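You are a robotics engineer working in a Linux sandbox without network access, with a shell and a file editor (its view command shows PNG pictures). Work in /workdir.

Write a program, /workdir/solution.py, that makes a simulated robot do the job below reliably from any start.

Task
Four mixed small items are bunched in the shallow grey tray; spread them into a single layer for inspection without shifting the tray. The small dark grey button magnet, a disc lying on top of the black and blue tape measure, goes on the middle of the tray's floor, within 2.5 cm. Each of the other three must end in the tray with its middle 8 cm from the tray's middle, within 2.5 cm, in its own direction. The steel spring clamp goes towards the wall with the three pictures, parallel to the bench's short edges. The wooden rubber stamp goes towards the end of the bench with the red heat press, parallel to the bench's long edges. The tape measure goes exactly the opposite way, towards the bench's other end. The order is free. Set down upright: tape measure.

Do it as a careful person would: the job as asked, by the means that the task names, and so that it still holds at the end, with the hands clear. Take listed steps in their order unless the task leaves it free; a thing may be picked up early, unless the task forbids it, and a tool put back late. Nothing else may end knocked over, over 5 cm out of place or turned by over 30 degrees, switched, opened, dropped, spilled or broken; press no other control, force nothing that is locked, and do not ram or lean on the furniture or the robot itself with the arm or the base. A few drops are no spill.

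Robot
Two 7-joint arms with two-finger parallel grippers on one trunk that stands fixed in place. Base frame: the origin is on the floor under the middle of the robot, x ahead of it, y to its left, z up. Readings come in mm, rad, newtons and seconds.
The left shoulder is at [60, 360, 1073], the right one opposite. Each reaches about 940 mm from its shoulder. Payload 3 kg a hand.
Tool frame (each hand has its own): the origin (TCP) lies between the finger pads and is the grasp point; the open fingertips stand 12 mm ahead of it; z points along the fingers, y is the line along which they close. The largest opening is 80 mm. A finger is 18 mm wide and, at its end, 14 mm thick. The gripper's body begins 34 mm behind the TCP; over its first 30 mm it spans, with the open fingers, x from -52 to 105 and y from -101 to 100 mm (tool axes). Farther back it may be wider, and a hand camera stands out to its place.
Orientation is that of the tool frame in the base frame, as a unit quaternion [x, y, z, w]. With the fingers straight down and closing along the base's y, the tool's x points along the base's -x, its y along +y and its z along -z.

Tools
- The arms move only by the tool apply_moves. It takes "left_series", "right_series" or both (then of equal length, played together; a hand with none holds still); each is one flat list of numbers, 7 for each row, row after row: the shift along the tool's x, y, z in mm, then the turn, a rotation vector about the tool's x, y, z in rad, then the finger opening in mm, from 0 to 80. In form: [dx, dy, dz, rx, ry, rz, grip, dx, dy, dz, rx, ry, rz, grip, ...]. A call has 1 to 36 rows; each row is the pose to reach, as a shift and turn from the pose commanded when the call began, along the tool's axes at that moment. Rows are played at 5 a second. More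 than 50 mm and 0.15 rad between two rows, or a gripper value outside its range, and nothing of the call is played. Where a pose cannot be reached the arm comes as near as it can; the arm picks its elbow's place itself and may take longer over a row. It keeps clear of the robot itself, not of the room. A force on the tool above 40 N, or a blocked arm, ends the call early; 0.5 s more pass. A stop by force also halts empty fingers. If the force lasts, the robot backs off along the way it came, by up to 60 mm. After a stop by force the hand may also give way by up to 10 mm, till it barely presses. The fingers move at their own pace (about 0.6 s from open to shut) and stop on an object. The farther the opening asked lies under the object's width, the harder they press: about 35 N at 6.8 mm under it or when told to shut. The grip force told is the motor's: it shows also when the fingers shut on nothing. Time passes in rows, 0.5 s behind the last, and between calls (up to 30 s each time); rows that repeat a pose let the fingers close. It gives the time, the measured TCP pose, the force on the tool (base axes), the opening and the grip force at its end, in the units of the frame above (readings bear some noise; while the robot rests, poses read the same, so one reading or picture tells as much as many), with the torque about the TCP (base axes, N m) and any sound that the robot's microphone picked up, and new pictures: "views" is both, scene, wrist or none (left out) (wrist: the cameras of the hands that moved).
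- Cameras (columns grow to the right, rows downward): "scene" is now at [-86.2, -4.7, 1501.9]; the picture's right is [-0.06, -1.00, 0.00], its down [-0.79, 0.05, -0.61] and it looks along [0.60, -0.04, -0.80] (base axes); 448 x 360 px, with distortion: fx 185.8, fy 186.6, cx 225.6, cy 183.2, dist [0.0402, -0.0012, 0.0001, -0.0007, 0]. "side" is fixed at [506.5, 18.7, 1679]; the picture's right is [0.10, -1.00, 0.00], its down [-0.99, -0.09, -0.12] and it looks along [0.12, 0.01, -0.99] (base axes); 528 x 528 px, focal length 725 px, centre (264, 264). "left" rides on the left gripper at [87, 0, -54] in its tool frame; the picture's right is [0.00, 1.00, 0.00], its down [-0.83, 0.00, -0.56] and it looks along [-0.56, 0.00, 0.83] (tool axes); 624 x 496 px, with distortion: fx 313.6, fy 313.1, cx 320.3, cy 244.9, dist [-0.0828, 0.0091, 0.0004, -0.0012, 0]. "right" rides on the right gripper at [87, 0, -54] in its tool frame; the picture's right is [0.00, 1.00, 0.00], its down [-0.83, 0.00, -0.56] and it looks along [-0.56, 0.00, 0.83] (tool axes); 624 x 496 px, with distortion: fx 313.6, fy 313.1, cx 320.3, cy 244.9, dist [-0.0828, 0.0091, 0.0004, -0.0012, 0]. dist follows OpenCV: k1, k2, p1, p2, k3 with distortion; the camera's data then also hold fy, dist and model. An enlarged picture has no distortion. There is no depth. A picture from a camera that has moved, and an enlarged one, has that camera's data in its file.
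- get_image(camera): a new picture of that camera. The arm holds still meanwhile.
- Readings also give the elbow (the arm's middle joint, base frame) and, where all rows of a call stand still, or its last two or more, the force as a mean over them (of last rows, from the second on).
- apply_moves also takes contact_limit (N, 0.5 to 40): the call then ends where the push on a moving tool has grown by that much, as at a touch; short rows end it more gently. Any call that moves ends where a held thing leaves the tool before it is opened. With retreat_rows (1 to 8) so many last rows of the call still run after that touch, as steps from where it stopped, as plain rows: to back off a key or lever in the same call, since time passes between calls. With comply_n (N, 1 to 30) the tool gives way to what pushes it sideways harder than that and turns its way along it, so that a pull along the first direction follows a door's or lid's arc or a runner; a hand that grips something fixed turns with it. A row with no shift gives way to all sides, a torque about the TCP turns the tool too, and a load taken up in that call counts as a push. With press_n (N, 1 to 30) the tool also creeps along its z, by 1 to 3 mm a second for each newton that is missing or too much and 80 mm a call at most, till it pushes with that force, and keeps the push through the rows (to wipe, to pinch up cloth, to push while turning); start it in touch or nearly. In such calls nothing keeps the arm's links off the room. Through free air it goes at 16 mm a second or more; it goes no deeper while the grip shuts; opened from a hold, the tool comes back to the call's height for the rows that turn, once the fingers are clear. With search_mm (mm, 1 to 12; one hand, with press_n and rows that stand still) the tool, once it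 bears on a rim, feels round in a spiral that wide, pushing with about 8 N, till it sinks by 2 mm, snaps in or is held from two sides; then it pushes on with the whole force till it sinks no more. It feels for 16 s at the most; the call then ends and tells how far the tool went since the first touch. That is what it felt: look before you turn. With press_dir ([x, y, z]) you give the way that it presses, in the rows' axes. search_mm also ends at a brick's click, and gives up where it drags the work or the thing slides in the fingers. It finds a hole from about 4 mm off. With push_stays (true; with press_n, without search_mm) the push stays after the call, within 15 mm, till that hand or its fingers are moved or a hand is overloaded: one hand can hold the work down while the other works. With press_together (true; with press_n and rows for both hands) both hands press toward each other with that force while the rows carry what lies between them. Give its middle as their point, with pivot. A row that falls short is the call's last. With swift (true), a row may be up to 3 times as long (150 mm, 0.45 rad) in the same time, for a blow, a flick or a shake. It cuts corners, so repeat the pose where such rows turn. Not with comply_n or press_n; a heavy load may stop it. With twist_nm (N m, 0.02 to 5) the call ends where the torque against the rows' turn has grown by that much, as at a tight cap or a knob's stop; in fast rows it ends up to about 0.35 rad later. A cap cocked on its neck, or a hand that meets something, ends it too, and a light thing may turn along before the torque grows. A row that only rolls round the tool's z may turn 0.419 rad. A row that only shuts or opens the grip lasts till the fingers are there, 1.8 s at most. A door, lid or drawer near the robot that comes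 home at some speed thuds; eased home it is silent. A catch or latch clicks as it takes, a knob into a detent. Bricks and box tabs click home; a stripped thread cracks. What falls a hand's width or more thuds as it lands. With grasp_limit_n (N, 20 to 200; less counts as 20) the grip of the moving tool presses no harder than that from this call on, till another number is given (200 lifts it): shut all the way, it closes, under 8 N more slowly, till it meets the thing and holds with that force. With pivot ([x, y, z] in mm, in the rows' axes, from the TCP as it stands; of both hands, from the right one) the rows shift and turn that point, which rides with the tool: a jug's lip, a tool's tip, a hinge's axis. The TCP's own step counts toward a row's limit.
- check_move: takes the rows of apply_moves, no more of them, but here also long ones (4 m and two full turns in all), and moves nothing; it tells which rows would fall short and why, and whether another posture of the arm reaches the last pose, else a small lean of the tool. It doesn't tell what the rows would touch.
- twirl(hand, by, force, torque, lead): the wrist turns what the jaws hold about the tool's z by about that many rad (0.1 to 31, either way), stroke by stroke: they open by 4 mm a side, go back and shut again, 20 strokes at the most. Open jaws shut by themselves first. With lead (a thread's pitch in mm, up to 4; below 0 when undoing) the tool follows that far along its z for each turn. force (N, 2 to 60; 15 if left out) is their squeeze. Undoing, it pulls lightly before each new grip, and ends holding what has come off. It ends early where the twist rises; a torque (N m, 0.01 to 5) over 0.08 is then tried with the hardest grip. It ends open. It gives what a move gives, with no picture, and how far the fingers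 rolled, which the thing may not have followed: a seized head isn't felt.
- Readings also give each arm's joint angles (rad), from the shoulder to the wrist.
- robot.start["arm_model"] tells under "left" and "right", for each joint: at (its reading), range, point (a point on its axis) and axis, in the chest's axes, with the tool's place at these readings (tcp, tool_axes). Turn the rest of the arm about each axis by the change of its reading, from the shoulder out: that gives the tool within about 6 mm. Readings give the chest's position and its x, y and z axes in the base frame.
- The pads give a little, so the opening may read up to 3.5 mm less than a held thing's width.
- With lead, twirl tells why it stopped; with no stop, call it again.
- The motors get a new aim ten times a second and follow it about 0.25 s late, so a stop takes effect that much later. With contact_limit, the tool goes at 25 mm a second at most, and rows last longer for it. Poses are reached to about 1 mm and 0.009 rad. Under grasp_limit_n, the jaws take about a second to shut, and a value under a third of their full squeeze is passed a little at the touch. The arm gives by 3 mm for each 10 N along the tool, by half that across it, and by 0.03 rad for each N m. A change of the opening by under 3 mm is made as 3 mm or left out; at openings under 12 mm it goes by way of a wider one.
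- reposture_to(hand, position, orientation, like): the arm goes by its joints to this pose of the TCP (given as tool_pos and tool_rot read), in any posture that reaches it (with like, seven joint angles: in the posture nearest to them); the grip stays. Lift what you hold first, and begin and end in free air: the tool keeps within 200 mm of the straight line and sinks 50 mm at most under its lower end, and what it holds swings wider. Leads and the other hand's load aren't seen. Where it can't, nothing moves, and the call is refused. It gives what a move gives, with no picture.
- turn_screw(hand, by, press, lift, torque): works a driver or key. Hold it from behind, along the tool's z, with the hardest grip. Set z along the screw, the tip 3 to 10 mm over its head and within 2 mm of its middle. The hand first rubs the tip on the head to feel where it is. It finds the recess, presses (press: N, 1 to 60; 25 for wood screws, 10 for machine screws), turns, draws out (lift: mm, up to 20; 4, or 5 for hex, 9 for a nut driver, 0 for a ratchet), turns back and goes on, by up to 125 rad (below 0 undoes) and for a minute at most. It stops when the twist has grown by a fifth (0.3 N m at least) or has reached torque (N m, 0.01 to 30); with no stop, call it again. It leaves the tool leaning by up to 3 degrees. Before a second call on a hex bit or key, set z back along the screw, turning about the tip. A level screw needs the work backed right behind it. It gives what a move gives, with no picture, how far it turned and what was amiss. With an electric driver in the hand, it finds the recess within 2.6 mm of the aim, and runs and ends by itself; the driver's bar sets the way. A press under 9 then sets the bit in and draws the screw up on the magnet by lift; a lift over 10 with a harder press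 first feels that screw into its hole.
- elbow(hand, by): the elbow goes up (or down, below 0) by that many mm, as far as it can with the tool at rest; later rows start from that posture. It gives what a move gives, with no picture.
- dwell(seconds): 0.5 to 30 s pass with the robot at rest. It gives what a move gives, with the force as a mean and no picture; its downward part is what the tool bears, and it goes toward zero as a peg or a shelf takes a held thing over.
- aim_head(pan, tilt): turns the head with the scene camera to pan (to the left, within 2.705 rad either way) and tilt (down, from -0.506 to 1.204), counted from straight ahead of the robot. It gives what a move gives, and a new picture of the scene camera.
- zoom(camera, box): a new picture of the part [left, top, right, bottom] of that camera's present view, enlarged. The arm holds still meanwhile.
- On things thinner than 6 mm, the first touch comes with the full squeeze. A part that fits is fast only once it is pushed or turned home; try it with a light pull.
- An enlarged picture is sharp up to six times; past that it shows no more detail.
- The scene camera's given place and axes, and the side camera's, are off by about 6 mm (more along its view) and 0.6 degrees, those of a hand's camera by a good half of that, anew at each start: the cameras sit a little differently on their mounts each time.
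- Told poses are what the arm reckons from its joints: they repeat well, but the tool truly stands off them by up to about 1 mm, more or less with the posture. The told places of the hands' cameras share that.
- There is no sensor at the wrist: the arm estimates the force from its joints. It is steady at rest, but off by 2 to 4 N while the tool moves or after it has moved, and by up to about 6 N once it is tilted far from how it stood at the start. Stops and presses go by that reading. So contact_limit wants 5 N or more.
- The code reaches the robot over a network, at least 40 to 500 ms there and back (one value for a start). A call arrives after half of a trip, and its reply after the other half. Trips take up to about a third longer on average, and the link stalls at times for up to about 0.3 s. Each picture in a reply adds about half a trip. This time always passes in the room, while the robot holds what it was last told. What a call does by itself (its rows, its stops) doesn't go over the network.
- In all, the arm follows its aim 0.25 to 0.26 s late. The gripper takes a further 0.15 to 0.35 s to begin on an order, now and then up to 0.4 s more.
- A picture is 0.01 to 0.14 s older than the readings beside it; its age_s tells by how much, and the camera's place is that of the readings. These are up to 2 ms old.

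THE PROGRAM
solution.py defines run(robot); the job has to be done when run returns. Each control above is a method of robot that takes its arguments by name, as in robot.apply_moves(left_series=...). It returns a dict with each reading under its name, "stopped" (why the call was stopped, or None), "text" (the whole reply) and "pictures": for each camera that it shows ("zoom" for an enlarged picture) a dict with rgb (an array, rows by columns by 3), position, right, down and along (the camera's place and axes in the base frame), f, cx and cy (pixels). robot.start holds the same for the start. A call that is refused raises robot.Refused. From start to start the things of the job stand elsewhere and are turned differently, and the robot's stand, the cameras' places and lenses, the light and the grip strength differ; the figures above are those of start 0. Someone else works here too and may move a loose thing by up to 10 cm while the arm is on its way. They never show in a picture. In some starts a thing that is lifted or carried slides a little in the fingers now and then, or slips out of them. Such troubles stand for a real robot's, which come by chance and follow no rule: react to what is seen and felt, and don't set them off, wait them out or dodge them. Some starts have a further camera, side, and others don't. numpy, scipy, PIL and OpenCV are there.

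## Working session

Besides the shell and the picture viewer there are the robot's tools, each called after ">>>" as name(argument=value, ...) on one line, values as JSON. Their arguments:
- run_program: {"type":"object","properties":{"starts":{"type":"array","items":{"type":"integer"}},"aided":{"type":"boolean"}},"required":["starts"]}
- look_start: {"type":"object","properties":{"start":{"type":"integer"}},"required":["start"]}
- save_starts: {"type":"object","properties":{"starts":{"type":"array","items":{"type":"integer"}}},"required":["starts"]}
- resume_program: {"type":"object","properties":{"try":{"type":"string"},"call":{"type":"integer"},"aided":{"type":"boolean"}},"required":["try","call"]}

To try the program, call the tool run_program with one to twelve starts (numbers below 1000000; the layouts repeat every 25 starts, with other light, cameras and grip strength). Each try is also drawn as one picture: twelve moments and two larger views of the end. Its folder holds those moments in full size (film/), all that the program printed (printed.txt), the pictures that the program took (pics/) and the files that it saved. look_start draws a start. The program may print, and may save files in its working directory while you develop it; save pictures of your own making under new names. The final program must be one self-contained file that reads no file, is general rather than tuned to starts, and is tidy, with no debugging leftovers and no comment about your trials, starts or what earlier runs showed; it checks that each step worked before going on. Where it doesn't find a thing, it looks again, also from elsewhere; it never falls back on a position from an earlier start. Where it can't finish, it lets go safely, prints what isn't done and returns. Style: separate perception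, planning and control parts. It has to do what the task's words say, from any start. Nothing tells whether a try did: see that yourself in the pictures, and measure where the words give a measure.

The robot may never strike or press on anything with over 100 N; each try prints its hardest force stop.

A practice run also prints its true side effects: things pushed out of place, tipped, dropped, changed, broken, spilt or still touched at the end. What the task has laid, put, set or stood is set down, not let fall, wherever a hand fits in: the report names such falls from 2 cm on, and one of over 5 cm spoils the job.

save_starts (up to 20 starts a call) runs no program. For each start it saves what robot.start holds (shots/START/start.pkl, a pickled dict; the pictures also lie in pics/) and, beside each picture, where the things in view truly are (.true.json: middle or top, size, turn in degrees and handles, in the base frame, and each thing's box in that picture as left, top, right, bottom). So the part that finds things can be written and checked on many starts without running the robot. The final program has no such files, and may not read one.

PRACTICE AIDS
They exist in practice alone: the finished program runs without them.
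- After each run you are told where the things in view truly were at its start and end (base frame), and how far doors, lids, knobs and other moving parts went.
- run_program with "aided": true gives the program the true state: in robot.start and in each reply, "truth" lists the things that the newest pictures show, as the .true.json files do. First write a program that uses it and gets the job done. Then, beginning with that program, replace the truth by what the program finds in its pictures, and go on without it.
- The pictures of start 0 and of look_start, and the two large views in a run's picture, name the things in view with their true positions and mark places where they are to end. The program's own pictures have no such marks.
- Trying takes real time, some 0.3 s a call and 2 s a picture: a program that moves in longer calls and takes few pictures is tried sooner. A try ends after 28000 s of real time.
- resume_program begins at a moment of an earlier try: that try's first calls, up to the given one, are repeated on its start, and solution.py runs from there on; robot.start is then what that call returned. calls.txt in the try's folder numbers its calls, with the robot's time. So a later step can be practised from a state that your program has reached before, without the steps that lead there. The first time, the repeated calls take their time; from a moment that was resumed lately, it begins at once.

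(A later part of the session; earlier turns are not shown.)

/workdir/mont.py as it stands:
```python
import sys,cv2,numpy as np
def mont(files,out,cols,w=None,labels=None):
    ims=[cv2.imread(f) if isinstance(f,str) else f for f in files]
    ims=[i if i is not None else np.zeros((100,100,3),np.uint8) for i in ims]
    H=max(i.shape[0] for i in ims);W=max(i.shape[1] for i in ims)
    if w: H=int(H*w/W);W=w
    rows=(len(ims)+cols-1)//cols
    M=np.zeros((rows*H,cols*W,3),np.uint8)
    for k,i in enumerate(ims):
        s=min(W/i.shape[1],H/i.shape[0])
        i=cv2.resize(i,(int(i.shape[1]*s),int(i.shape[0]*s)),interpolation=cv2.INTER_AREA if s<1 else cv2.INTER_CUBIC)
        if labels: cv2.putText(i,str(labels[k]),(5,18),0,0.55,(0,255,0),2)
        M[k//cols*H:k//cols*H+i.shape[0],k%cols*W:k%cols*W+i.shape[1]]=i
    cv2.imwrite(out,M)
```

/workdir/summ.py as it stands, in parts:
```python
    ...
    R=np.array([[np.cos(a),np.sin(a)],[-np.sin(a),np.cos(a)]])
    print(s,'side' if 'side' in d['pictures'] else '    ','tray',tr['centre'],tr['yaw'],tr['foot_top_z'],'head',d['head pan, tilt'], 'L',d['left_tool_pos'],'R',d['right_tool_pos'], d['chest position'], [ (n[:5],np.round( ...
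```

```bash
cd /workdir; sed -e 's/ q \[.*\] t/ t/' -e 's/(left hand): the force on the tool changed by as much as was asked; the commanded pose now lies on the row.s line, as far along as the tool got/TOUCH/' -e "s/, ('tray f'.*//" runs/005_start7/printed.txt | grep -v '^left_\|^right_\|^chest' | cut -c1-230; python3 -c "
from mont import *
import pickle,glob
L=pickle.load(open('runs/005_start7/log.pkl','rb'))
mont([l['pic']['rgb'][...,::-1].copy() for l in L],'v/a.png',3,labels=[l['tag'] for l in L])
"
```

```text
go right [ 420 -420 1080] err [-0.7  0.5 -0.2] 0.2 stop None F [-1.1, -0.8, 0.5] open 80.1 0.1 t 2.4
go left [594.  81. 913.] err [-0.1  0.3 -0.1] 0.14 stop None F [-1.5, 0.3, -0.3] open 26.2 0.1 t 4.5
go left [594.  81. 853.] err [-0.3 -0.4  0.6] 0.24 stop None F [-1.1, -0.5, 0.4] open 26.2 0.1 t 5.5
go left [594.  81. 838.] err [ 0.3 -0.2  5.3] 0.29 stop stopped in row 10 TOUCH F [-0.8, -0.4, 0.3] open 26.2 0.1 t 8.2
time: 8.2
left joints allow a turn about the tool's z of: [5.585, -1.396]
head pan, tilt: [0.363, 0.969]
stopped in row 10 TOUCH
[594.3, 80.8, 843.3] [-0.7, -0.5, 0.1]
  TRUTH touch [('rubber', [-60.1, -60.1, 39.0], -135.0, 0), ('steel ', [50.2, -0.7, 9.0], -135.0, 0), ('button', [53.0, -61.5, 69.0], -137.0, 7), ('tape m', [55.2, -60.8, 33.0], -135.0, 0)
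  grip 0 16.4 28.6 [594.3, 80.8, 843.3] [-0.5, -0.9, -0.6] 10.5 None
  TRUTH grip [('rubber', [-60.1, -60.1, 39.0], -135.0, 0), ('steel ', [50.2, -0.7, 9.0], -135.0, 0), ('button', [53.7, -60.8, 69.0], -137.0, 7), ('tape m', [55.2, -60.8, 33.0], -135.0, 1)
go left [594.  81. 863.] err [-0.3  0.1  0.5] 0.31 stop None F [-0.6, -1.0, -0.9] open 16.4 29.0 t 11.6
  TRUTH lift [('rubber', [-60.1, -60.1, 39.0], -135.0, 0), ('steel ', [50.2, -0.7, 9.0], -135.0, 0), ('button', [53.0, -61.5, 89.0], -137.0, 7), ('tape m', [55.2, -60.8, 33.0], -135.0, 1)
go left [684.9  84.9 864. ] err [ 0.4  0.1 -0.9] 0.12 stop None F [-1.2, 0.5, 0.1] open 16.4 29.1 t 12.9
go left [684.9  84.9 786. ] err [0.6 0.2 0.7] 0.57 stop None F [-0.2, -0.5, 0.3] open 16.4 28.8 t 13.8
go left [684.9  84.9 772. ] err [ 0.3 -0.1  5.5] 0.41 stop stopped in row 8 TOUCH F [-0.2, -0.1, 0.9] open 16.4 29.2 t 16.0
  TRUTH down [('rubber', [-60.1, -60.1, 39.0], -135.0, 0), ('steel ', [50.2, -0.7, 9.0], -135.0, 0), ('button', [-13.4, 0.7, 3.0], -138.0, 7), ('tape m', [55.2, -60.8, 33.0], -135.0, 1)
  grip 26 26.2 0.0 [684.8, 84.9, 777.5] [0.2, 0.3, 0.3] 17.2 None
  TRUTH open [('rubber', [-60.1, -60.1, 39.0], -135.0, 0), ('steel ', [50.2, -0.7, 9.0], -135.0, 0), ('button', [-12.7, 0.0, 2.0], -137.0, 0), ('tape m', [55.2, -60.8, 33.0], -135.0, 1)
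go left [684.9  84.9 884. ] err [ 0.6 -0.4 -0.2] 0.33 stop None F [-0.6, 0.1, -0.2] open 26.2 0.1 t 18.5
go left [593.   79.2 874. ] err [-0.4 -0.1 -0.3] 0.21 stop None F [0.5, 0.2, -1.9] open 52.5 0.1 t 19.7
go left [593.   79.2 810. ] err [ 0.  -0.1  0.6] 0.12 stop None F [0.8, -0.6, 1.1] open 52.5 0.1 t 20.6
  grip 0 31.8 29.3 [592.8, 78.9, 810.4] [0.1, -0.4, 1.4] 22.3 None
  TRUTH tape grip [('rubber', [-60.1, -60.1, 39.0], -135.0, 0), ('steel ', [50.2, -0.7, 9.0], -135.0, 0), ('button', [-12.7, 0.0, 2.0], -137.0, 0), ('tape m', [55.2, -60.8, 33.0], -135.0, 0)
go left [593.   79.2 824. ] err [0.5 0.4 0.2] 0.21 stop None F [0.4, -0.5, -3.3] open 31.8 28.7 t 23.4
  TRUTH lift [('rubber', [-60.1, -60.1, 39.0], -135.0, 0), ('steel ', [50.2, -0.7, 9.0], -135.0, 0), ('button', [-12.7, 0.0, 2.0], -137.0, 0), ('tape m', [54.4, -60.1, 47.0], -135.0, 0)
go left [561.9  46.7 824. ] err [ 0.  -0.4 -0.2] 0.4 stop None F [0.6, -0.4, -1.5] open 31.8 28.8 t 25.4
go left [561.9  46.7 805. ] err [-0.2  0.2  5.6] 0.36 stop stopped in row 12 TOUCH F [0.5, -1.6, -1.5] open 31.8 29.4 t 28.4
  TRUTH down [('rubber', [-60.1, -60.1, 39.0], -135.0, 0), ('steel ', [50.2, -0.7, 9.0], -135.0, 0), ('button', [-12.7, 0.0, 2.0], -137.0, 0), ('tape m', [99.7, -60.1, 34.0], 180.0, 0)
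  grip 48 47.9 0.1 [561.7, 46.9, 810.7] [0.6, -1.6, 1.1] 29.7 None
  TRUTH open [('rubber', [-60.1, -60.1, 39.0], -135.0, 0), ('steel ', [50.2, -0.7, 9.0], -135.0, 0), ('button', [-12.7, 0.0, 2.0], -137.0, 0), ('tape m', [99.7, -60.1, 33.0], 180.0, 1)
go left [561.9  46.7 884. ] err [-0.3  0.6 -0.8] 0.36 stop None F [-0.4, -0.3, -0.2] open 47.9 0.0 t 30.7
go left [654.1  39.3 864. ] err [-0.  -0.5  0.1] 0.26 stop None F [-0.1, 0.2, 0.2] open 39.9 0.0 t 32.6
go left [654.1  39.3 778. ] err [0.7 0.6 0.3] 0.24 stop None F [0.0, 0.3, 0.2] open 39.9 0.2 t 36.6
  grip 0 24.5 29.1 [653.8, 39.5, 778.4] [0.0, 0.4, 0.6] 37.9 None
  TRUTH clamp grip [('rubber', [-60.1, -60.1, 39.0], -135.0, 0), ('steel ', [50.2, -0.7, 9.0], -135.0, 0), ('button', [-12.7, 0.0, 2.0], -137.0, 0), ('tape m', [99.7, -60.1, 33.0], 180.0, 1)
go left [654.1  39.3 794. ] err [ 1.1 -0.2 -0.1] 0.24 stop None F [0.4, -0.1, -0.5] open 24.5 28.5 t 38.9
  TRUTH lift [('rubber', [-60.1, -60.1, 39.0], -135.0, 0), ('steel ', [49.5, 1.4, 25.0], -135.0, 1), ('button', [-12.7, 0.0, 2.0], -137.0, 0), ('tape m', [99.7, -60.1, 33.0], 180.0, 1)
go left [734.4  29.7 794. ] err [-0.4 -0.1  0.1] 0.32 stop stopped in row 2 (left hand): the held thing left the tool; the commanded pose is now the measured one F [-0.2, 0.3, 0.9] open 0.0 22.5 t 40.3
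go left [734.4  29.7 773. ] err [-0.5 -0.1 21. ] 0.34 stop stopped in row 2 (left hand): the held thing left the tool; the commanded pose is now the measured one F [-0.9, 0.6, 2.0] open 0.0 23.2 t 40.9
  TRUTH down [('rubber', [-60.1, -60.1, 39.0], -135.0, 0), ('steel ', [-0.0, 65.1, 9.0], -136.0, 0), ('button', [-12.7, 0.0, 2.0], -137.0, 0), ('tape m', [99.7, -60.1, 33.0], 180.0, 1)
  grip 32 31.8 0.0 [733.9, 29.6, 794.1] [-0.4, 0.6, 0.4] 42.3 None
  TRUTH open [('rubber', [-60.1, -60.1, 39.0], -135.0, 0), ('steel ', [0.7, 68.6, 9.0], -136.0, 0), ('button', [-12.7, 0.0, 2.0], -137.0, 0), ('tape m', [99.7, -60.1, 33.0], 180.0, 1)
go left [734.4  29.7 894. ] err [-0.3  0.2  0. ] 0.25 stop None F [-0.8, -0.8, -0.8] open 31.8 0.1 t 43.7
go left [675.  159.9 874. ] err [-1.4 -0.4 -0.3] 0.31 stop None F [-0.2, -0.7, 0.2] open 50.0 0.1 t 45.0
go left [675.  159.9 825. ] err [0.8 0.1 0.2] 0.18 stop None F [0.4, -0.3, 0.5] open 50.0 0.1 t 46.0
  grip 0 30.1 29.4 [675.8, 160.1, 825.1] [0.3, -0.5, 0.5] 47.6 None
  TRUTH stamp grip [('rubber', [-59.4, -59.4, 39.0], -135.0, 1), ('steel ', [0.7, 68.6, 9.0], -136.0, 0), ('button', [-12.7, 0.0, 2.0], -137.0, 0), ('tape m', [99.7, -60.1, 33.0], 180.0, 1)
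go left [675.  159.9 839. ] err [ 0.1  0.3 -0.3] 0.58 stop None F [0.0, -0.1, -0.6] open 30.1 29.2 t 48.5
go left [731.6 131.6 839. ] err [0.4 0.3 0.5] 0.21 stop None F [-1.4, 0.1, 0.0] open 30.1 29.0 t 49.5
  TRUTH carried [('rubber', [-79.2, -0.0, 53.0], -135.0, 1), ('steel ', [0.7, 68.6, 9.0], -136.0, 0), ('button', [-12.7, 0.0, 2.0], -137.0, 0), ('tape m', [99.7, -60.1, 33.0], 180.0, 1)
go left [731.6 131.6 820. ] err [ 0.6 -0.4  5.1] 0.24 stop stopped in row 14 TOUCH F [-0.4, -0.3, 0.6] open 30.1 29.5 t 52.9
  TRUTH down [('rubber', [-78.5, 0.7, 39.0], -135.0, 1), ('steel ', [0.7, 68.6, 9.0], -136.0, 0), ('button', [-12.7, 0.0, 2.0], -137.0, 0), ('tape m', [99.7, -60.1, 33.0], 180.0, 1)
  grip 44 44.1 0.0 [732.2, 131.2, 825.0] [-0.5, -0.3, 0.5] 54.2 None
  TRUTH open [('rubber', [-79.2, -0.0, 39.0], -135.0, 0), ('steel ', [0.7, 68.6, 9.0], -136.0, 0), ('button', [-12.7, 0.0, 2.0], -137.0, 0), ('tape m', [99.7, -60.1, 33.0], 180.0, 1)
go left [731.6 131.6 894. ] err [-0.9 -0.1 -0.2] 0.24 stop None F [0.3, -1.0, -0.6] open 44.1 0.0 t 55.2
go left [684.9  84.9 884. ] err [-0.8 -0.2  0.7] 0.37 stop None F [-0.5, 0.4, -0.1] open 30.1 0.1 t 56.3
go left [684.9  84.9 784. ] err [ 1.  -0.1  5. ] 0.18 stop stopped in row 3 (left hand): the force on the tool passed its limit at 53 N (the readings are from after the stop); the commanded pose is now the measured one F [-0.2, -1
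go left [684.9  84.9 772. ] err [0.9 0.1 3.8] 0.21 stop stopped in row 12 TOUCH F [-0.2, 0.2, -0.4] open 30.1 0.0 t 60.9
  grip 0 16.8 29.0 [685.8, 85.0, 775.8] [-0.2, 0.3, -0.3] 62.2 None
  TRUTH mag grip [('rubber', [-82.7, 0.7, 39.0], -135.0, 0), ('steel ', [0.0, 69.3, 9.0], -136.0, 0), ('button', [-12.7, 1.4, 2.0], -137.0, 0), ('tape m', [99.7, -60.1, 33.0], 180.0, 1)
go left [684.9  84.9 792. ] err [-0.9  0.4 -0.4] 0.35 stop None F [-1.2, -0.5, -1.1] open 16.8 28.8 t 63.1
  TRUTH lift [('rubber', [-82.7, 0.7, 39.0], -135.0, 0), ('steel ', [0.0, 69.3, 9.0], -136.0, 0), ('button', [-12.0, -0.7, 18.0], -138.0, 0), ('tape m', [99.7, -60.1, 33.0], 180.0, 1)
go left [675.  75. 792.] err [0.6 0.4 1.2] 0.28 stop None F [-0.6, 0.0, -0.9] open 16.8 28.7 t 63.9
go left [675.  75. 772.] err [ 0.  -0.4  4.1] 0.21 stop stopped in row 8 TOUCH F [0.4, -0.2, 0.1] open 16.8 29.0 t 66.2
  grip 26 25.5 0.0 [675.0, 74.5, 776.1] [0.5, -0.4, -0.2] 67.7 None
  TRUTH open [('rubber', [-82.7, 0.7, 39.0], -135.0, 0), ('steel ', [7.1, 67.9, 9.0], -135.0, 0), ('button', [2.1, 0.7, 2.0], -140.0, 0), ('tape m', [99.7, -60.1, 33.0], 180.0, 1)
go left [675.  75. 894.] err [0.1 0.  0.3] 0.42 stop None F [0.6, -0.1, -0.4] open 25.5 0.2 t 69.0
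```

View /workdir/v/a.png

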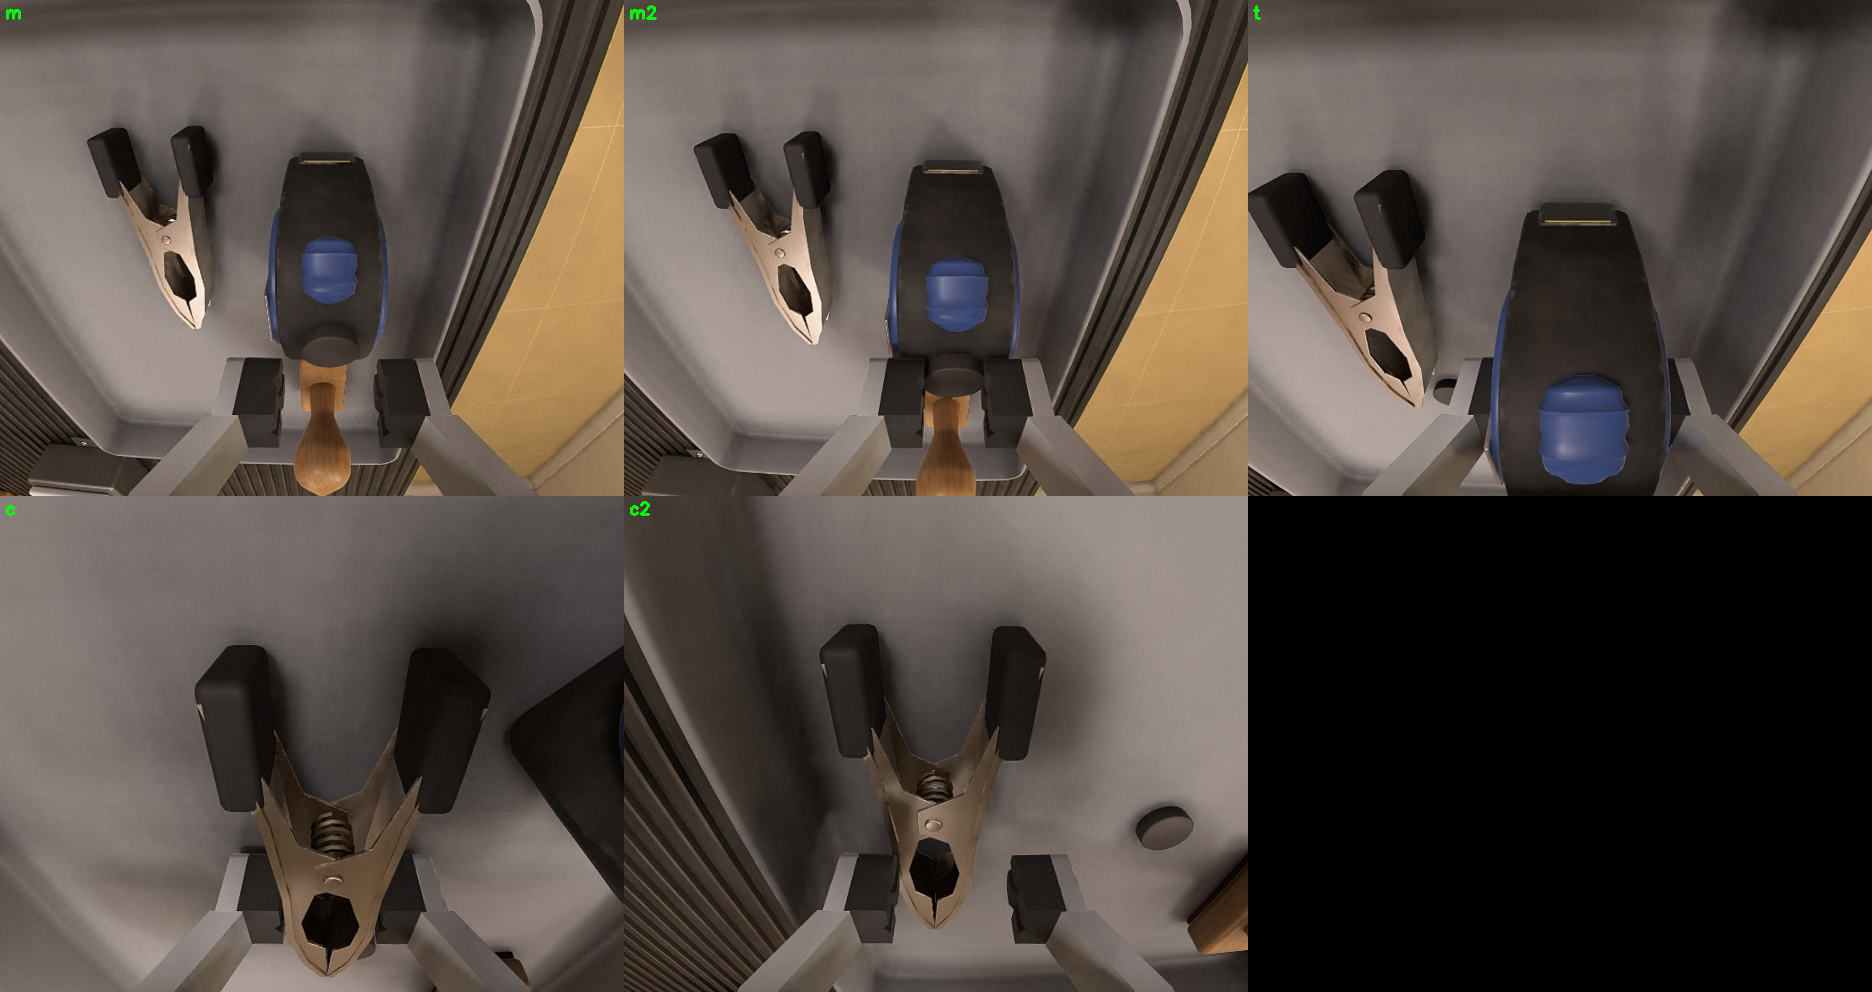

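```bash
mkdir -p /workdir/src; cd /workdir/src; cat > a_common.py <<'E'
"""Spread four small items in a tray: magnet in the middle, the rest 8 cm out.

The program repeats one cycle until every item lies at its goal: look at the
tray with a hand camera, plan one pick-and-place that the whole hand has room
for (parking whatever is in the way), look again from just above the item, and
carry the move out by touch. Lengths are in mm, angles in rad.

Parts: geometry and shapes, perception, planning, control, the job itself.
"""
from dataclasses import dataclass, field, replace
from functools import lru_cache

import cv2
import numpy as np
from scipy import ndimage
from scipy.spatial import ConvexHull
from scipy.spatial.transform import Rotation

# =============================================================================
# Geometry and shapes
# =============================================================================

DEG = np.pi / 180
UP = np.array([0.0, 0.0, 1.0])
HANDS = ("left", "right")
MAGNET, CLAMP, TAPE, STAMP = "button magnet", "spring clamp", "tape measure", "rubber stamp"

GOAL_RADIUS = 80.0
GOAL_LIMIT = 20.0       # the task allows 25; the rest is kept for measuring error

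TRAY_RIM = np.array([150.0, 120.0])     # half sizes
TRAY_FLOOR = np.array([142.0, 112.0])
RIM_HEIGHT = 31.0                       # above the tray's floor
FLOOR_THICKNESS = 4.0

FINGERTIP = 12.0                        # ahead of the TCP
CAMERA_MOUNT = np.array([87.0, 0.0, -54.0])


class Trouble(Exception):
    """A step did not go as planned."""


def wrap(angle):
    return (angle + np.pi) % (2 * np.pi) - np.pi


def direction(angle):
    """Level unit vectors."""
    return np.stack([np.cos(angle), np.sin(angle), np.zeros_like(angle)], -1)


def turned(points, angle):
    """Points (..., 3) turned about the vertical."""
    c, s = np.cos(angle), np.sin(angle)
    x, y, z = points[..., 0], points[..., 1], points[..., 2]
    return np.stack(np.broadcast_arrays(c * x - s * y, s * x + c * y, z), -1)


def to_world(pose, points):
    """Points (K, 3) of a frame with poses (..., [x, y, z, yaw]), as (..., K, 3)."""
    return turned(points, pose[..., None, 3]) + pose[..., None, :3]


def to_local(pose, points):
    return turned(points - pose[..., None, :3], -pose[..., None, 3])


def tool_axes(pose):
    """Tool axes, as columns, of hand poses (..., [x, y, z, heading, pitch]).

    The heading points to the camera's side; the fingers close level, across
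    it. A positive pitch swings the fingers that way and raises the camera.
    """
    ahead, pitch = direction(pose[..., 3]), pose[..., 4, None]
    x = np.cos(pitch) * ahead + np.sin(pitch) * UP
    z = np.sin(pitch) * ahead - np.cos(pitch) * UP
    return np.stack([x, np.cross(z, x), z], -1)


def raised(pose, by):
    return pose + by * np.eye(pose.shape[-1])[2]


def lattice(xs, ys, zs):
    return np.array([(x, y, z) for x in xs for y in ys for z in zs], float)


def ring(radius, z, count=24):
    return radius * direction(np.arange(count) * 2 * np.pi / count) + z * UP


def rounded_box(half, radius, z):
    """Level outline of a rectangle with round corners."""
    arc = np.linspace(0, np.pi / 2, 5)
    signs = ((1, 1), (-1, 1), (-1, -1), (1, -1))
    return np.vstack([radius * direction(arc + k * np.pi / 2)
                      + [sx * (half[0] - radius), sy * (half[1] - radius), z]
                      for k, (sx, sy) in enumerate(signs)])


def prism(profile, axis, low, high):
    """A flat profile drawn out along an axis."""
    return np.vstack([np.insert(np.array(profile, float), axis, end, axis=1) for end in (low, high)])


def finger_parts(opening):
    """Convex pieces of both fingers, in the tool frame."""
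    tip = lattice((-9, 9), (0, 14.5), (-6, FINGERTIP))
    shank = np.vstack([lattice((-9, 9), (3, 14.5), (-6,)), lattice((-10.5, 10.5), (10, 27), (-24, -34))])
    return [(part + [0, opening / 2, 0]) * [1, side, 1] for part in (tip, shank) for side in (1, -1)]


@lru_cache(maxsize=None)
def hand_points(opening):
    """Points on all of the hand that can meet something below it, in the tool frame."""
    along = np.linspace(-102, 102, 21)
    pad = opening / 2
    finger = np.vstack([lattice((-8, 0, 8), (pad, pad + 7, pad + 14.5), (FINGERTIP - 1,)),
                        lattice((-9.5, 0, 9.5), (pad + 14.5,), (-4,)),
                        lattice((-10, 0, 10), (pad + 21,), (-14,)),
                        lattice((-10.5, 0, 10.5), (pad + 27,), (-24,))])
    body = [lattice((-19, 0, 19), along, (-34,)), lattice((-27, 27), along, (-62,)),
            lattice((-32, 32), along[::2], (-95,)), ring(70, -105, 16)]
    block = [lattice((-53, -42, -30), (-17, -6, 6, 17), (-42,)), lattice((-53,), (-17, 0, 17), (-60, -80))]
    camera = [lattice((x,), (-15, 0, 15), (z,)) for x, z in ((72, -60), (92, -46), (102, -56), (112, -68))]
    return np.vstack([finger, finger * [1, -1, 1], *body, *block, *camera])


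@dataclass
class Grip:
    """How a shape is held."""
    points: tuple           # spots that the fingers may aim at
    setback: float          # how far the TCP stays behind that spot
    headings: tuple         # of the hand, in the shape's frame
    pitches: tuple
    width: float            # the opening that reads while it is held
    opening: float          # on the way in
    tip_gap: float = 2.0    # kept under the fingertips; 0: they feel for the surface


class Shape:
    """A thing as it rests: coloured convex parts about an origin on the ground."""
    CELL, MARGIN = 1.5, 18.0

    def __init__(self, parts, grip, middles=((0, 0, 0),)):
        self.parts, self.grip, self.middles = parts, grip, np.array(middles, float)
        corners = np.vstack([vertices for _, vertices in parts])
        self.height = corners[:, 2].max()
        self.low = np.append(corners.min(0)[:2] - self.MARGIN, 0.0)
        axes = [np.arange(a, b + self.MARGIN, self.CELL) for a, b in zip(self.low, corners.max(0))]
        cells = np.stack(np.meshgrid(*axes, indexing="ij"), -1)
        owner = np.zeros(cells.shape[:3], int)
        for number, (_, vertices) in enumerate(parts, 1):
            near = np.all((cells > vertices.min(0) - 1) & (cells < vertices.max(0) + 1), -1)
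            planes = ConvexHull(vertices).equations
            near[near] = (cells[near] @ planes[:, :3].T + planes[:, 3]).max(1) < self.CELL / 3
            owner[near] = number
        solid = np.maximum.accumulate(owner[..., ::-1] > 0, axis=2)[..., ::-1]
        self.distances = ndimage.distance_transform_edt(~solid, self.CELL).astype(np.float32)
        self.ground = cells[:, :, 0]
        self.covered = solid[:, :, 0]
        self.levels = np.maximum(solid.sum(2) - 1, 0)
        self.top_part = np.take_along_axis(owner, self.levels[..., None], 2)[..., 0] - 1
        border = self.ground[self.covered & ~ndimage.binary_erosion(self.covered)]
        self.sole = np.vstack([border[::3], self.ground[::5, ::5][self.covered[::5, ::5]]]) + 2 * UP

    def distance(self, points):
        """From points of its own frame to the shape or the space under it."""
        index = np.clip(np.rint((points - self.low) / self.CELL), 0, np.array(self.distances.shape) - 1)
        index = index.astype(np.int32)
        return self.distances[index[..., 0], index[..., 1], index[..., 2]]


ANY_HEADING = tuple(np.arange(-180, 180, 15) * DEG)
LENGTHWISE = (0.0, np.pi)
PITCHES = tuple(np.array([-15, -8, 0, 8, 15, 20, 25, 30, 35]) * DEG)


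def magnet_shape():
    grip = Grip(((0, 0, 2),), 10, ANY_HEADING, tuple(np.array([-10, -5, 0, 5, 10]) * DEG), 16.6, 26, tip_gap=0)
    return Shape([("grey", np.vstack([ring(9, 0), ring(9, 5)]))], grip)


def clamp_shape():
    jaws = [(x, side * y) for x, y in ((-51, 3.3), (-40, 7.7), (-22, 11.6), (-2, 11.6)) for side in (1, -1)]
    parts = [("steel", prism(jaws, 2, 1, 17)),
             ("steel", prism([(-3, 11.6), (-3, -11.6), (13, 13.2), (13, -13.2)], 2, 1, 17))]
    for side in (1, -1):
        arm = np.array([(12, 13.2), (12, 0), (16.5, 7), (27, 11), (27, 15)]) * [1, side]
        parts += [("steel", prism(arm, 2, 1, 17)),
                  ("black", lattice((25, 50.5), (12 * side, 20.4 * side), (0, 18)))]
    grip = Grip(((-10, 0, 9), (-2, 0, 9)), 5, LENGTHWISE, PITCHES, 24.5, 37)
    # "Its middle" may be that of the whole or that of the half that carries the hinge.
    return Shape(parts, grip, middles=((0, 0, 0), (0, -11.4, 0)))


def tape_shape():
    arc = direction(np.linspace(0, np.pi, 13))[:, :2]
    profile = np.vstack([arc * [35, 33] + [0, 32], [(-35, 4), (-31, 0), (31, 0), (35, 4)]])
    parts = [("black", prism(profile, 1, -16, 16)),
             ("blue", prism(ring(26.5, 0)[:, :2] + [-1, 31.5], 1, -19, 19)),
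             ("blue", prism([(12, 62), (17, 66.5), (29, 56), (28, 51)], 1, -8, 8))]
    return Shape(parts, Grip(((0, 0, 32),), 14, LENGTHWISE, PITCHES, 31.8, 50))


def stamp_shape():
    knob = [(7, 35), (14.5, 53), (16, 60), (15.6, 65), (13, 71.5), (8, 76), (2, 78)]
    parts = [("wood", np.vstack([rounded_box((31, 15.5), 3, z) for z in (3, 17)])),
             ("wood", np.vstack([ring(8.5, 17, 12), ring(7, 35, 12)])),
             ("wood", np.vstack([ring(radius, z, 16) for radius, z in knob]))]
    return Shape(parts, Grip(((0, 0, 61),), 0, ANY_HEADING, PITCHES, 30.1, 46))


SHAPES = {MAGNET: magnet_shape(), CLAMP: clamp_shape(), TAPE: tape_shape(), STAMP: stamp_shape()}


@dataclass
class Item:
    name: str
    shape: Shape
    pose: np.ndarray        # x, y, z of its origin, and yaw
    support: str = None     # the item that it lies on

    def clearance(self, points):
        """Least distance to each set of points (..., K, 3)."""
        return self.shape.distance(to_local(self.pose, points)).min(-1)


@dataclass
class Scene:
    tray: np.ndarray                            # x, y, z of the floor's middle, and yaw
    ways: dict                                  # item name: yaw of its way from the middle
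    items: dict = field(default_factory=dict)

    def goal(self, name):
        way = self.ways.get(name)
        return self.tray[:3] + (0 if way is None else GOAL_RADIUS * direction(way))

    def miss(self, item, poses=None):
        """How far the item's middle is from its goal, as it lies or at other poses."""
        middles = to_world(item.pose if poses is None else poses, item.shape.middles)
        return np.linalg.norm((middles - self.goal(item.name))[..., :2], axis=-1).max(-1)

    def wall_clearance(self, points):
        """Least distance from each set of points to the tray's wall and what may stand beyond it."""
        local = to_local(self.tray, points)
        height = local[..., 2]
        corner = np.abs(local[..., :2]) - (TRAY_FLOOR - 10)
        beyond = np.hypot(*np.moveaxis(np.maximum(corner, 0), -1, 0)) + np.minimum(corner.max(-1), 0) - 10
        wall = np.maximum(4 * np.clip(height / RIM_HEIGHT, 0, 1) - beyond, height - RIM_HEIGHT)
        return np.minimum(wall, np.maximum(85 - beyond, height - 80)).min(-1)

E
cat > c_planning.py <<'E'

# =============================================================================
# Planning
# =============================================================================

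ORDER = (CLAMP, MAGNET, TAPE, STAMP)    # low things first: tall ones stand in the hand's way
TRAVEL_HEIGHT = 125.0                   # of the TCP above the tray's floor
RELEASE_GAP = 8.0                       # added to a held width to let go
ITEM_ROOM, WALL_ROOM = 4.0, 2.0         # least clearances
LIFTS = (12.0, 26.0, 42.0, 60.0, 90.0)
EXTRA_MOVE = 1.6                        # cost of one more pick-and-place


class Reach:
    """What one arm reaches, from the robot's model of it."""

    def __init__(self, start, hand):
        model = start["arm_model"][hand]
        chest, axes = np.array(start["chest position"]), np.array(start["chest axes"])
        shoulder, _, _, elbow, wrist, _, flange = chest + np.array(model["point"]) @ axes
        tcp = chest + np.array(model["tcp"]) @ axes
        self.shoulder = shoulder
        self.length = np.linalg.norm(elbow - shoulder) + np.linalg.norm(wrist - elbow)
        tool_z = (tcp - flange) / np.linalg.norm(tcp - flange)
        self.setback = (tcp - wrist) @ tool_z
        self.offset = np.linalg.norm(np.cross(tcp - wrist, tool_z))
        ends = np.array(model["range"][6]) * np.sign(np.array(model["axis"][6]) @ axes @ -tool_z)
        self.mid_turn, self.half_turn = np.pi + ends.mean(), abs(ends[1] - ends[0]) / 2

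    def bearing(self, position):
        return np.arctan2(position[..., 1] - self.shoulder[1], position[..., 0] - self.shoulder[0])

    def unwound(self, pose):
        """The pose with its heading counted within the wrist's range of turn."""
        middle = self.bearing(pose) + self.mid_turn
        pose = pose.copy()
        pose[..., 3] = middle + wrap(pose[..., 3] - middle)
        return pose

    def margins(self, pose):
        """Stretch left in the arm and turn left in the wrist."""
        axes = tool_axes(pose)
        back = self.shoulder - pose[..., :3] + self.setback * axes[..., 2]
        x, y, z = np.moveaxis(np.einsum("...i,...ij->...j", back, axes), -1, 0)
        stretch = self.length - np.hypot(np.hypot(x, y) - self.offset, z)
        return stretch, self.half_turn - np.abs(wrap(np.arctan2(-y, x) * -1 + np.pi - self.mid_turn))

    def cost(self, pose):
        stretch, turn = self.margins(pose)
        cost = shortfall(stretch, 30) + shortfall(turn, 20 * DEG)
        return np.where((stretch > 6) & (turn > 3 * DEG), cost, np.inf)


def shortfall(value, wanted):
    """0 where a margin is as wide as wanted, 1 where it is gone."""
    return np.clip(1 - value / wanted, 0, None) ** 2


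def hand_cloud(poses, opening):
    return hand_points(opening) @ np.swapaxes(tool_axes(poses), -1, -2) + poses[..., None, :3]


def carried(hand_poses, item_pose, new_item_poses):
    """Where hands that hold an item go when it goes to new poses."""
    turn = new_item_poses[..., 3] - item_pose[3]
    position = new_item_poses[..., :3] + turned(hand_poses[..., :3] - item_pose[:3], turn)
    return np.concatenate([position, np.stack(np.broadcast_arrays(
        hand_poses[..., 3] + turn, hand_poses[..., 4]), -1)], -1)


@dataclass
class Move:
    """One pick-and-place."""
    item: Item
    hand: str
    pick: np.ndarray
    place: np.ndarray
    cost: float
    blockers: tuple         # items that have to leave first
    parks: bool
    lift: float = 0.0       # of the carry, above the higher of pick and place

    def swept(self, lift):
        """Points that the hand and the item pass on the way across."""
        path = np.linspace(self.pick, self.place, 3 + int(np.abs(self.place - self.pick)[:4] @ [.1, .1, 0, 9]))
        path[:, 2] = max(self.pick[2], self.place[2]) + lift
        return self.cloud(path, self.item.shape.grip.width)

    def cloud(self, poses, opening):
        """Points of the hand and of the item that it holds, at these hand poses."""
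        sole = to_local(self.pick[:4], to_world(self.item.pose, self.item.shape.sole))
        return np.concatenate([hand_cloud(poses, opening), to_world(poses[:, :4], sole)], 1).reshape(-1, 3)

    def needs(self):
        """Points that other items must keep clear of for this move."""
        return np.vstack([self.cloud(np.array([self.pick, self.place]), self.item.shape.grip.opening),
                          self.swept(LIFTS[1])[::3]])


class Planner:
    """Chooses the next pick-and-place."""

    def __init__(self, reaches):
        self.reaches = reaches

    def next_move(self, scene, waiting, hand_in_use):
        """A move that can be made now and helps one of the waiting items to its goal, or None."""
        for name in (name for name in ORDER if name in waiting):
            move = self.best_move(scene, name, False, (), hand_in_use)
            wanted = []
            while move and move.blockers and len(wanted) < len(scene.items):
                wanted.append(move)
                move = self.clearing_move(scene, move.blockers[0], wanted, hand_in_use)
            if move and not move.blockers:
                return move
        return None

    def clearing_move(self, scene, name, wanted, hand_in_use):
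        """Takes an item out of the way of the wanted moves: to its goal if it can, else aside."""
        moves = [self.best_move(scene, name, parks, wanted, hand_in_use) for parks in (False, True)]
        return min(filter(None, moves), key=lambda move: move.cost, default=None)

    def best_move(self, scene, name, parks, wanted, hand_in_use):
        item = scene.items[name]
        grip = item.shape.grip
        others = [other for other in scene.items.values() if other is not item]
        stays = np.array([any(other.name == move.item.name for move in wanted) for other in others])

        picks = self.grasps(scene, item)
        obstacles = [None if other.name == item.support else other for other in others]
        pick_cost, pick_blocked = self.room(scene, obstacles, hand_cloud(picks, grip.opening))
        pick_blocked |= [other.support == name for other in others]
        pick_cost += (picks[:, 4] / max(grip.pitches)) ** 2 * 0.5

        spots, spot_cost = self.parking_spots(scene, item) if parks else self.goal_spots(scene, item)
        room_cost, spot_blocked = self.room(scene, others, to_world(spots, item.shape.sole))
        spot_cost += room_cost + np.linalg.norm(spots[:, :2] - item.pose[:2], axis=1) / 400
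        for move in wanted:
            gap = item.shape.distance(to_local(spots, move.needs())).min(-1)
            spot_cost += np.where(gap > ITEM_ROOM + (4 if parks else 1), shortfall(gap, 16), np.inf)

        def blocking_cost(blocked):
            return np.where((blocked & stays).any(-1), np.inf, EXTRA_MOVE * blocked.sum(-1))

        usable = np.isfinite(pick_cost + blocking_cost(pick_blocked))
        free = np.isfinite(spot_cost + blocking_cost(spot_blocked))
        p, s = (index.ravel() for index in np.meshgrid(np.flatnonzero(usable), np.flatnonzero(free)))
        places = carried(picks[p], item.pose, spots[s])
        blocked = pick_blocked[p] | spot_blocked[s]

        moves = []
        for hand, reach in self.reaches.items():
            starts, ends = reach.unwound(picks), reach.unwound(places)
            cost = ((pick_cost + reach.cost(picks))[p] + spot_cost[s] + reach.cost(places)
                    + 0.3 * np.abs(ends[:, 3] - starts[p, 3]) + 0.6 * (hand_in_use not in (None, hand)))
            bound = cost + blocking_cost(blocked)
            order = np.argsort(bound)[:np.isfinite(bound).sum()]
            for first in range(0, min(len(order), 12000), 400):
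                batch = order[first:first + 400]
                if len(moves) >= 12 and bound[batch[0]] > moves[11].cost:
                    break
                extra, in_way = self.room(scene, others, hand_cloud(ends[batch], grip.width + RELEASE_GAP))
                in_way |= blocked[batch]
                total = cost[batch] + extra + blocking_cost(in_way) + EXTRA_MOVE * parks
                moves += [Move(item, hand, starts[p[batch[k]]], ends[batch[k]], total[k],
                               tuple(other.name for other, b in zip(others, in_way[k]) if b), parks)
                          for k in np.argsort(total)[:12] if np.isfinite(total[k])]
                moves.sort(key=lambda move: move.cost)
        moves = [self.with_lift(scene, move, others) for move in moves[:24]]
        return min(filter(None, moves), key=lambda move: move.cost, default=None)

    def with_lift(self, scene, move, others):
        """The move with the least lift that clears everything on the way."""
        path = np.linspace(move.pick, move.place, 8)
        if not np.isfinite(self.reaches[move.hand].cost(path)).all():
            return None
        obstacles = [other for other in others if other.name not in move.blockers]
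        for lift in LIFTS:
            points = move.swept(lift)
            if (scene.wall_clearance(points) > WALL_ROOM
                    and all(other.clearance(points) > ITEM_ROOM + 1 for other in obstacles)):
                return replace(move, lift=lift, cost=move.cost + (lift - LIFTS[0]) / 50)
        return None

    @staticmethod
    def room(scene, others, clouds):
        """For each cloud of points, the cost of its narrow gaps and which items it runs into."""
        wall = scene.wall_clearance(clouds)
        gaps = np.stack([np.full(len(clouds), np.inf) if other is None else other.clearance(clouds)
                         for other in others], -1)
        blocked = gaps < ITEM_ROOM
        cost = shortfall(wall, 8) + np.where(blocked, 0, shortfall(gaps, 12)).sum(-1)
        return np.where(wall > WALL_ROOM, cost, np.inf), blocked

    @staticmethod
    def grasps(scene, item):
        """Hand poses that hold the item."""
        grip = item.shape.grip
        headings = item.pose[3] + np.array(grip.headings)
        if item.support == TAPE:    # the tape's top is level only across its width
            headings = scene.items[TAPE].pose[3] + np.array(LENGTHWISE)
        poses = np.array([(*point, heading, pitch) for point in to_world(item.pose, np.array(grip.points))
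                          for heading in headings for pitch in grip.pitches])
        poses[:, :3] -= grip.setback * tool_axes(poses)[:, :, 2]
        tips = FINGERTIP * np.cos(poses[:, 4]) + 8 * np.abs(np.sin(poses[:, 4]))
        poses[:, 2] = np.maximum(poses[:, 2], item.pose[2] + tips + grip.tip_gap)
        return poses

    @staticmethod
    def spots(scene, item, positions, step):
        """Item poses on the tray's floor: these positions with all turns."""
        yaws = item.pose[3] + np.arange(-np.pi, np.pi - 1e-6, step)
        return np.array([(x, y, scene.tray[2], yaw) for x, y, _ in positions for yaw in yaws])

    def goal_spots(self, scene, item):
        offsets = np.vstack([np.zeros((1, 3))] + [ring(r, 0, 12) for r in (2.5, 5, 7.5, 10, 14)])
        spots = self.spots(scene, item, scene.goal(item.name) + turned(offsets, scene.tray[3]), 15 * DEG)
        miss = scene.miss(item, spots)
        within = miss < GOAL_LIMIT - 1.5
        return spots[within], (miss[within] / 10) ** 2

    def parking_spots(self, scene, item):
        """Spots all over the floor; those near the walls or other items' goals cost more."""
        grid = lattice(np.arange(-105, 106, 15), np.arange(-75, 76, 15), (0,))
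        spots = self.spots(scene, item, to_world(scene.tray, grid), 30 * DEG)
        soles = to_world(spots, item.shape.sole)
        cost = shortfall(scene.wall_clearance(soles), 25)
        for name in scene.items.keys() - {item.name}:
            cost += shortfall(np.linalg.norm((soles - scene.goal(name))[..., :2], axis=-1).min(-1), 45)
        return spots, cost

E
cat > ../tplan.py <<'E'
import sys,time,pickle,json,glob
exec(open('src/a_common.py').read()); exec(open('src/c_planning.py').read())
def scene0(x,y):
    tray=np.array([x,y,764,-135*DEG])
    sc=Scene(tray,{STAMP:45*DEG,TAPE:-135*DEG,CLAMP:-45*DEG})
    for n,p,s in ((STAMP,(-60,-60,0),None),(CLAMP,(50,10.5,0),None),(TAPE,(55,-60.5,0),None),(MAGNET,(53,-61.5,66.5),TAPE)):
        sc.items[n]=Item(n,SHAPES[n],np.append(to_world(tray,np.array([p],float))[0],tray[3]),s)
    return sc
st=pickle.load(open('shots/0/start.pkl','rb'))
R={h:Reach(st,h) for h in HANDS}
def simulate(sc,verbose=True):
    P=Planner(R); hand=None
    for k in range(12):
        waiting=[n for n,i in sc.items.items() if sc.miss(i)>GOAL_LIMIT or i.support]
        if not waiting: return k
        t=time.time(); m=P.next_move(sc,waiting,hand)
        if m is None: print('  STUCK',waiting); return -1
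        hand=m.hand; it=m.item
        new=np.append(to_world(m.place[:4],to_local(m.pick[:4],it.pose[None,:3]))[0],it.pose[3]+m.place[3]-m.pick[3])
        sc.items[it.name]=Item(it.name,it.shape,new)
        if verbose: print('  %-14s %-5s %s to %s turn %4.0f head %4.0f pitch %3.0f lift %2.0f cost %.2f miss %.1f stretch %.0f/%.0f wrist %.0f/%.0f  %.1fs'%(it.name,m.hand,'park' if m.parks else 'goal',np.round(to_local(sc.tray,new[None,:3])[0]),(m.place[3]-m.pick[3])/DEG,m.pick[3]/DEG,m.pick[4]/DEG,m.lift,m.cost,sc.miss(sc.items[it.name]),R[hand].margins(m.pick)[0],R[hand].margins(m.place)[0],R[hand].margins(m.pick)[1]/DEG,R[hand].margins(m.place)[1]/DEG,time.time()-t))
    return -2
if __name__=='__main__':
    for h in HANDS:
        r=R[h]; print(r.length,r.setback,r.offset,r.mid_turn/DEG,r.half_turn/DEG)
        for hd in (180,90,270,0): print(h,hd,r.margins(np.array([*st[h+'_tool_pos'],hd*DEG,0.]))[1]/DEG, r.unwound(np.array([*st[h+'_tool_pos'],hd*DEG,0.]))[3]/DEG)
    for xy in [(705,45),(610,-97),(805,-56),(777,70),(780,40),(787,-108)]:
        print(xy); simulate(scene0(*xy))
E
cd ..; time python3 tplan.py
```

```text
719.3770184916194 207.01259649372776 87.9092992403256 134.99989477042513 164.00000153147607
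left 180 113.40184264266242 180.0
left 90 124.5981604202897 90.0
left 270 23.401842642662423 270.0
left 0 34.5981604202897 0.0
719.2753664166003 207.0845964577277 87.9774397782754 225.00010522957487 164.00000153147607
right 180 109.26158662882875 180.0
right 90 19.26158662882875 90.0
right 270 128.73841643412337 270.0
right 0 38.73841643412338 360.0
(705, 45)
  button magnet  left  park to [75. 75.  0.] turn   -0 head  225 pitch   0 lift 12 cost 2.09 miss 106.1 stretch 164/31 wrist 45/41  5.9s
  tape measure   left  park to [105. -60.   0.] turn  -90 head  225 pitch   0 lift 12 cost 2.51 miss 65.0 stretch 161/172 wrist 45/131  2.1s
  spring clamp   left  goal to [-0. 72.  0.] turn  165 head   45 pitch  -8 lift 26 cost 1.99 miss 7.5 stretch 79/30 wrist 101/58  0.3s
  button magnet  left  goal to [0. 2. 0.] turn   30 head  105 pitch   0 lift 26 cost 0.76 miss 2.5 stretch 31/81 wrist 161/138  0.3s
  tape measure   left  goal to [80. -0.  0.] turn    0 head  135 pitch   0 lift 12 cost 0.41 miss 0.0 stretch 172/109 wrist 131/132  0.1s
  rubber stamp   left  goal to [-80.   0.   0.] turn    0 head  150 pitch   0 lift 12 cost 0.16 miss 0.0 stretch 121/58 wrist 129/129  0.4s
(610, -97)
  button magnet  right park to [75. 75.  0.] turn   -0 head  225 pitch   0 lift 12 cost 2.09 miss 106.1 stretch 266/227 wrist 134/148  6.6s
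  tape measure   right park to [-105.   60.    0.] turn  -90 head  225 pitch   0 lift 26 cost 3.13 miss 194.5 stretch 265/76 wrist 134/50  2.2s
  spring clamp   right goal to [ 0. 73.  0.] turn  165 head  225 pitch   8 lift 12 cost 1.73 miss 7.5 stretch 205/190 wrist 140/17  0.3s
  button magnet  right goal to [-0.  0.  0.] turn    0 head  255 pitch   0 lift 26 cost 0.69 miss 0.0 stretch 227/190 wrist 150/160  0.3s
  tape measure   right goal to [80. -0.  0.] turn    0 head  315 pitch   0 lift 26 cost 1.02 miss 0.0 stretch 76/269 wrist 98/97  0.2s
  rubber stamp   right goal to [-80.   0.   0.] turn    0 head  150 pitch   0 lift 12 cost 0.16 miss 0.0 stretch 155/120 wrist 57/61  0.4s
(805, -56)
  rubber stamp   left  goal to [-81.  -2.   0.] turn    0 head  -15 pitch  35 lift 12 cost 0.94 miss 2.5 stretch 81/20 wrist 43/43  3.2s
  button magnet  right park to [90. 75.  0.] turn   -0 head  225 pitch   0 lift 12 cost 2.69 miss 117.2 stretch 74/43 wrist 139/150  2.6s
  tape measure   right park to [-15. -75.   0.] turn   -0 head  225 pitch  -8 lift 12 cost 1.91 miss 121.0 stretch 100/39 wrist 140/137  1.0s
  spring clamp   right goal to [ 4. 78.  0.] turn  -30 head  225 pitch -15 lift 26 cost 3.14 miss 12.4 stretch 79/14 wrist 148/117  0.1s
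  button magnet  right goal to [ 2. -1.  0.] turn  -15 head  285 pitch  -5 lift 26 cost 1.53 miss 2.5 stretch 43/6 wrist 116/139  0.3s
  tape measure   right goal to [80. -0.  0.] turn    0 head  225 pitch  -8 lift 12 cost 0.74 miss 0.0 stretch 39/99 wrist 137/146  0.1s
(777, 70)
  button magnet  right park to [90. 75.  0.] turn   -0 head  225 pitch   0 lift 12 cost 2.10 miss 117.2 stretch 36/29 wrist 130/140  3.3s
  tape measure   left  park to [-75.  45.   0.] turn  -30 head   45 pitch  25 lift 26 cost 3.59 miss 161.4 stretch 131/25 wrist 110/71  1.2s
  spring clamp   left  goal to [ 4. 77.  0.] turn  -30 head   45 pitch  30 lift 12 cost 2.85 miss 12.4 stretch 58/21 wrist 113/81  0.1s
  button magnet  left  goal to [-0.  0.  0.] turn   30 head  180 pitch -10 lift 26 cost 1.47 miss 0.0 stretch 16/48 wrist 87/63  0.2s
  tape measure   left  goal to [80. -0.  0.] turn    0 head   15 pitch  25 lift 26 cost 0.97 miss 0.0 stretch 25/115 wrist 71/82  0.1s
  rubber stamp   left  goal to [-80.   0.   0.] turn    0 head  165 pitch  -8 lift 12 cost 0.21 miss 0.0 stretch 87/25 wrist 118/117  0.4s
(780, 40)
  button magnet  right park to [90. 75.  0.] turn   -0 head  225 pitch   0 lift 12 cost 2.09 miss 117.2 stretch 50/37 wrist 132/142  3.6s
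  rubber stamp   left  goal to [-80.   0.   0.] turn    0 head    0 pitch  15 lift 12 cost 0.85 miss 0.0 stretch 94/32 wrist 49/50  3.6s
  tape measure   left  park to [-45. -60.   0.] turn   -0 head  225 pitch  -8 lift 12 cost 1.88 miss 138.7 stretch 101/66 wrist 44/52  1.1s
  spring clamp   right goal to [ 4. 77.  0.] turn  -30 head  405 pitch  25 lift 12 cost 3.67 miss 12.4 stretch 89/27 wrist 6/41  0.1s
  button magnet  right goal to [2. 0. 0.] turn   30 head  210 pitch -10 lift 26 cost 1.83 miss 2.5 stretch 71/9 wrist 128/152  0.3s
  tape measure   right goal to [80. -0.  0.] turn  -15 head  405 pitch  25 lift 12 cost 0.76 miss 0.0 stretch 28/134 wrist 14/25  0.2s
(787, -108)
  button magnet  right park to [75. 75.  0.] turn   -0 head  225 pitch   0 lift 12 cost 2.09 miss 106.1 stretch 111/60 wrist 142/153  4.0s
  tape measure   right park to [105. -75.   0.] turn   -0 head  225 pitch   0 lift 12 cost 3.03 miss 79.1 stretch 111/162 wrist 142/143  1.7s
  spring clamp   right goal to [ 0. 73.  0.] turn  165 head  225 pitch   8 lift 26 cost 2.15 miss 7.5 stretch 45/26 wrist 146/12  0.1s
  button magnet  right goal to [-0.  0.  0.] turn   15 head  105 pitch   0 lift 26 cost 0.62 miss 0.0 stretch 60/32 wrist 33/40  0.2s
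  tape measure   right goal to [80. -0.  0.] turn    0 head  225 pitch   0 lift 12 cost 0.45 miss 0.0 stretch 162/106 wrist 143/148  0.1s
  rubber stamp   right goal to [-80.   0.   0.] turn    0 head  375 pitch  20 lift 12 cost 0.35 miss 0.0 stretch 65/25 wrist 41/37  0.4s
real	0m48.232s
user	0m37.458s
sys	0m10.830s
```

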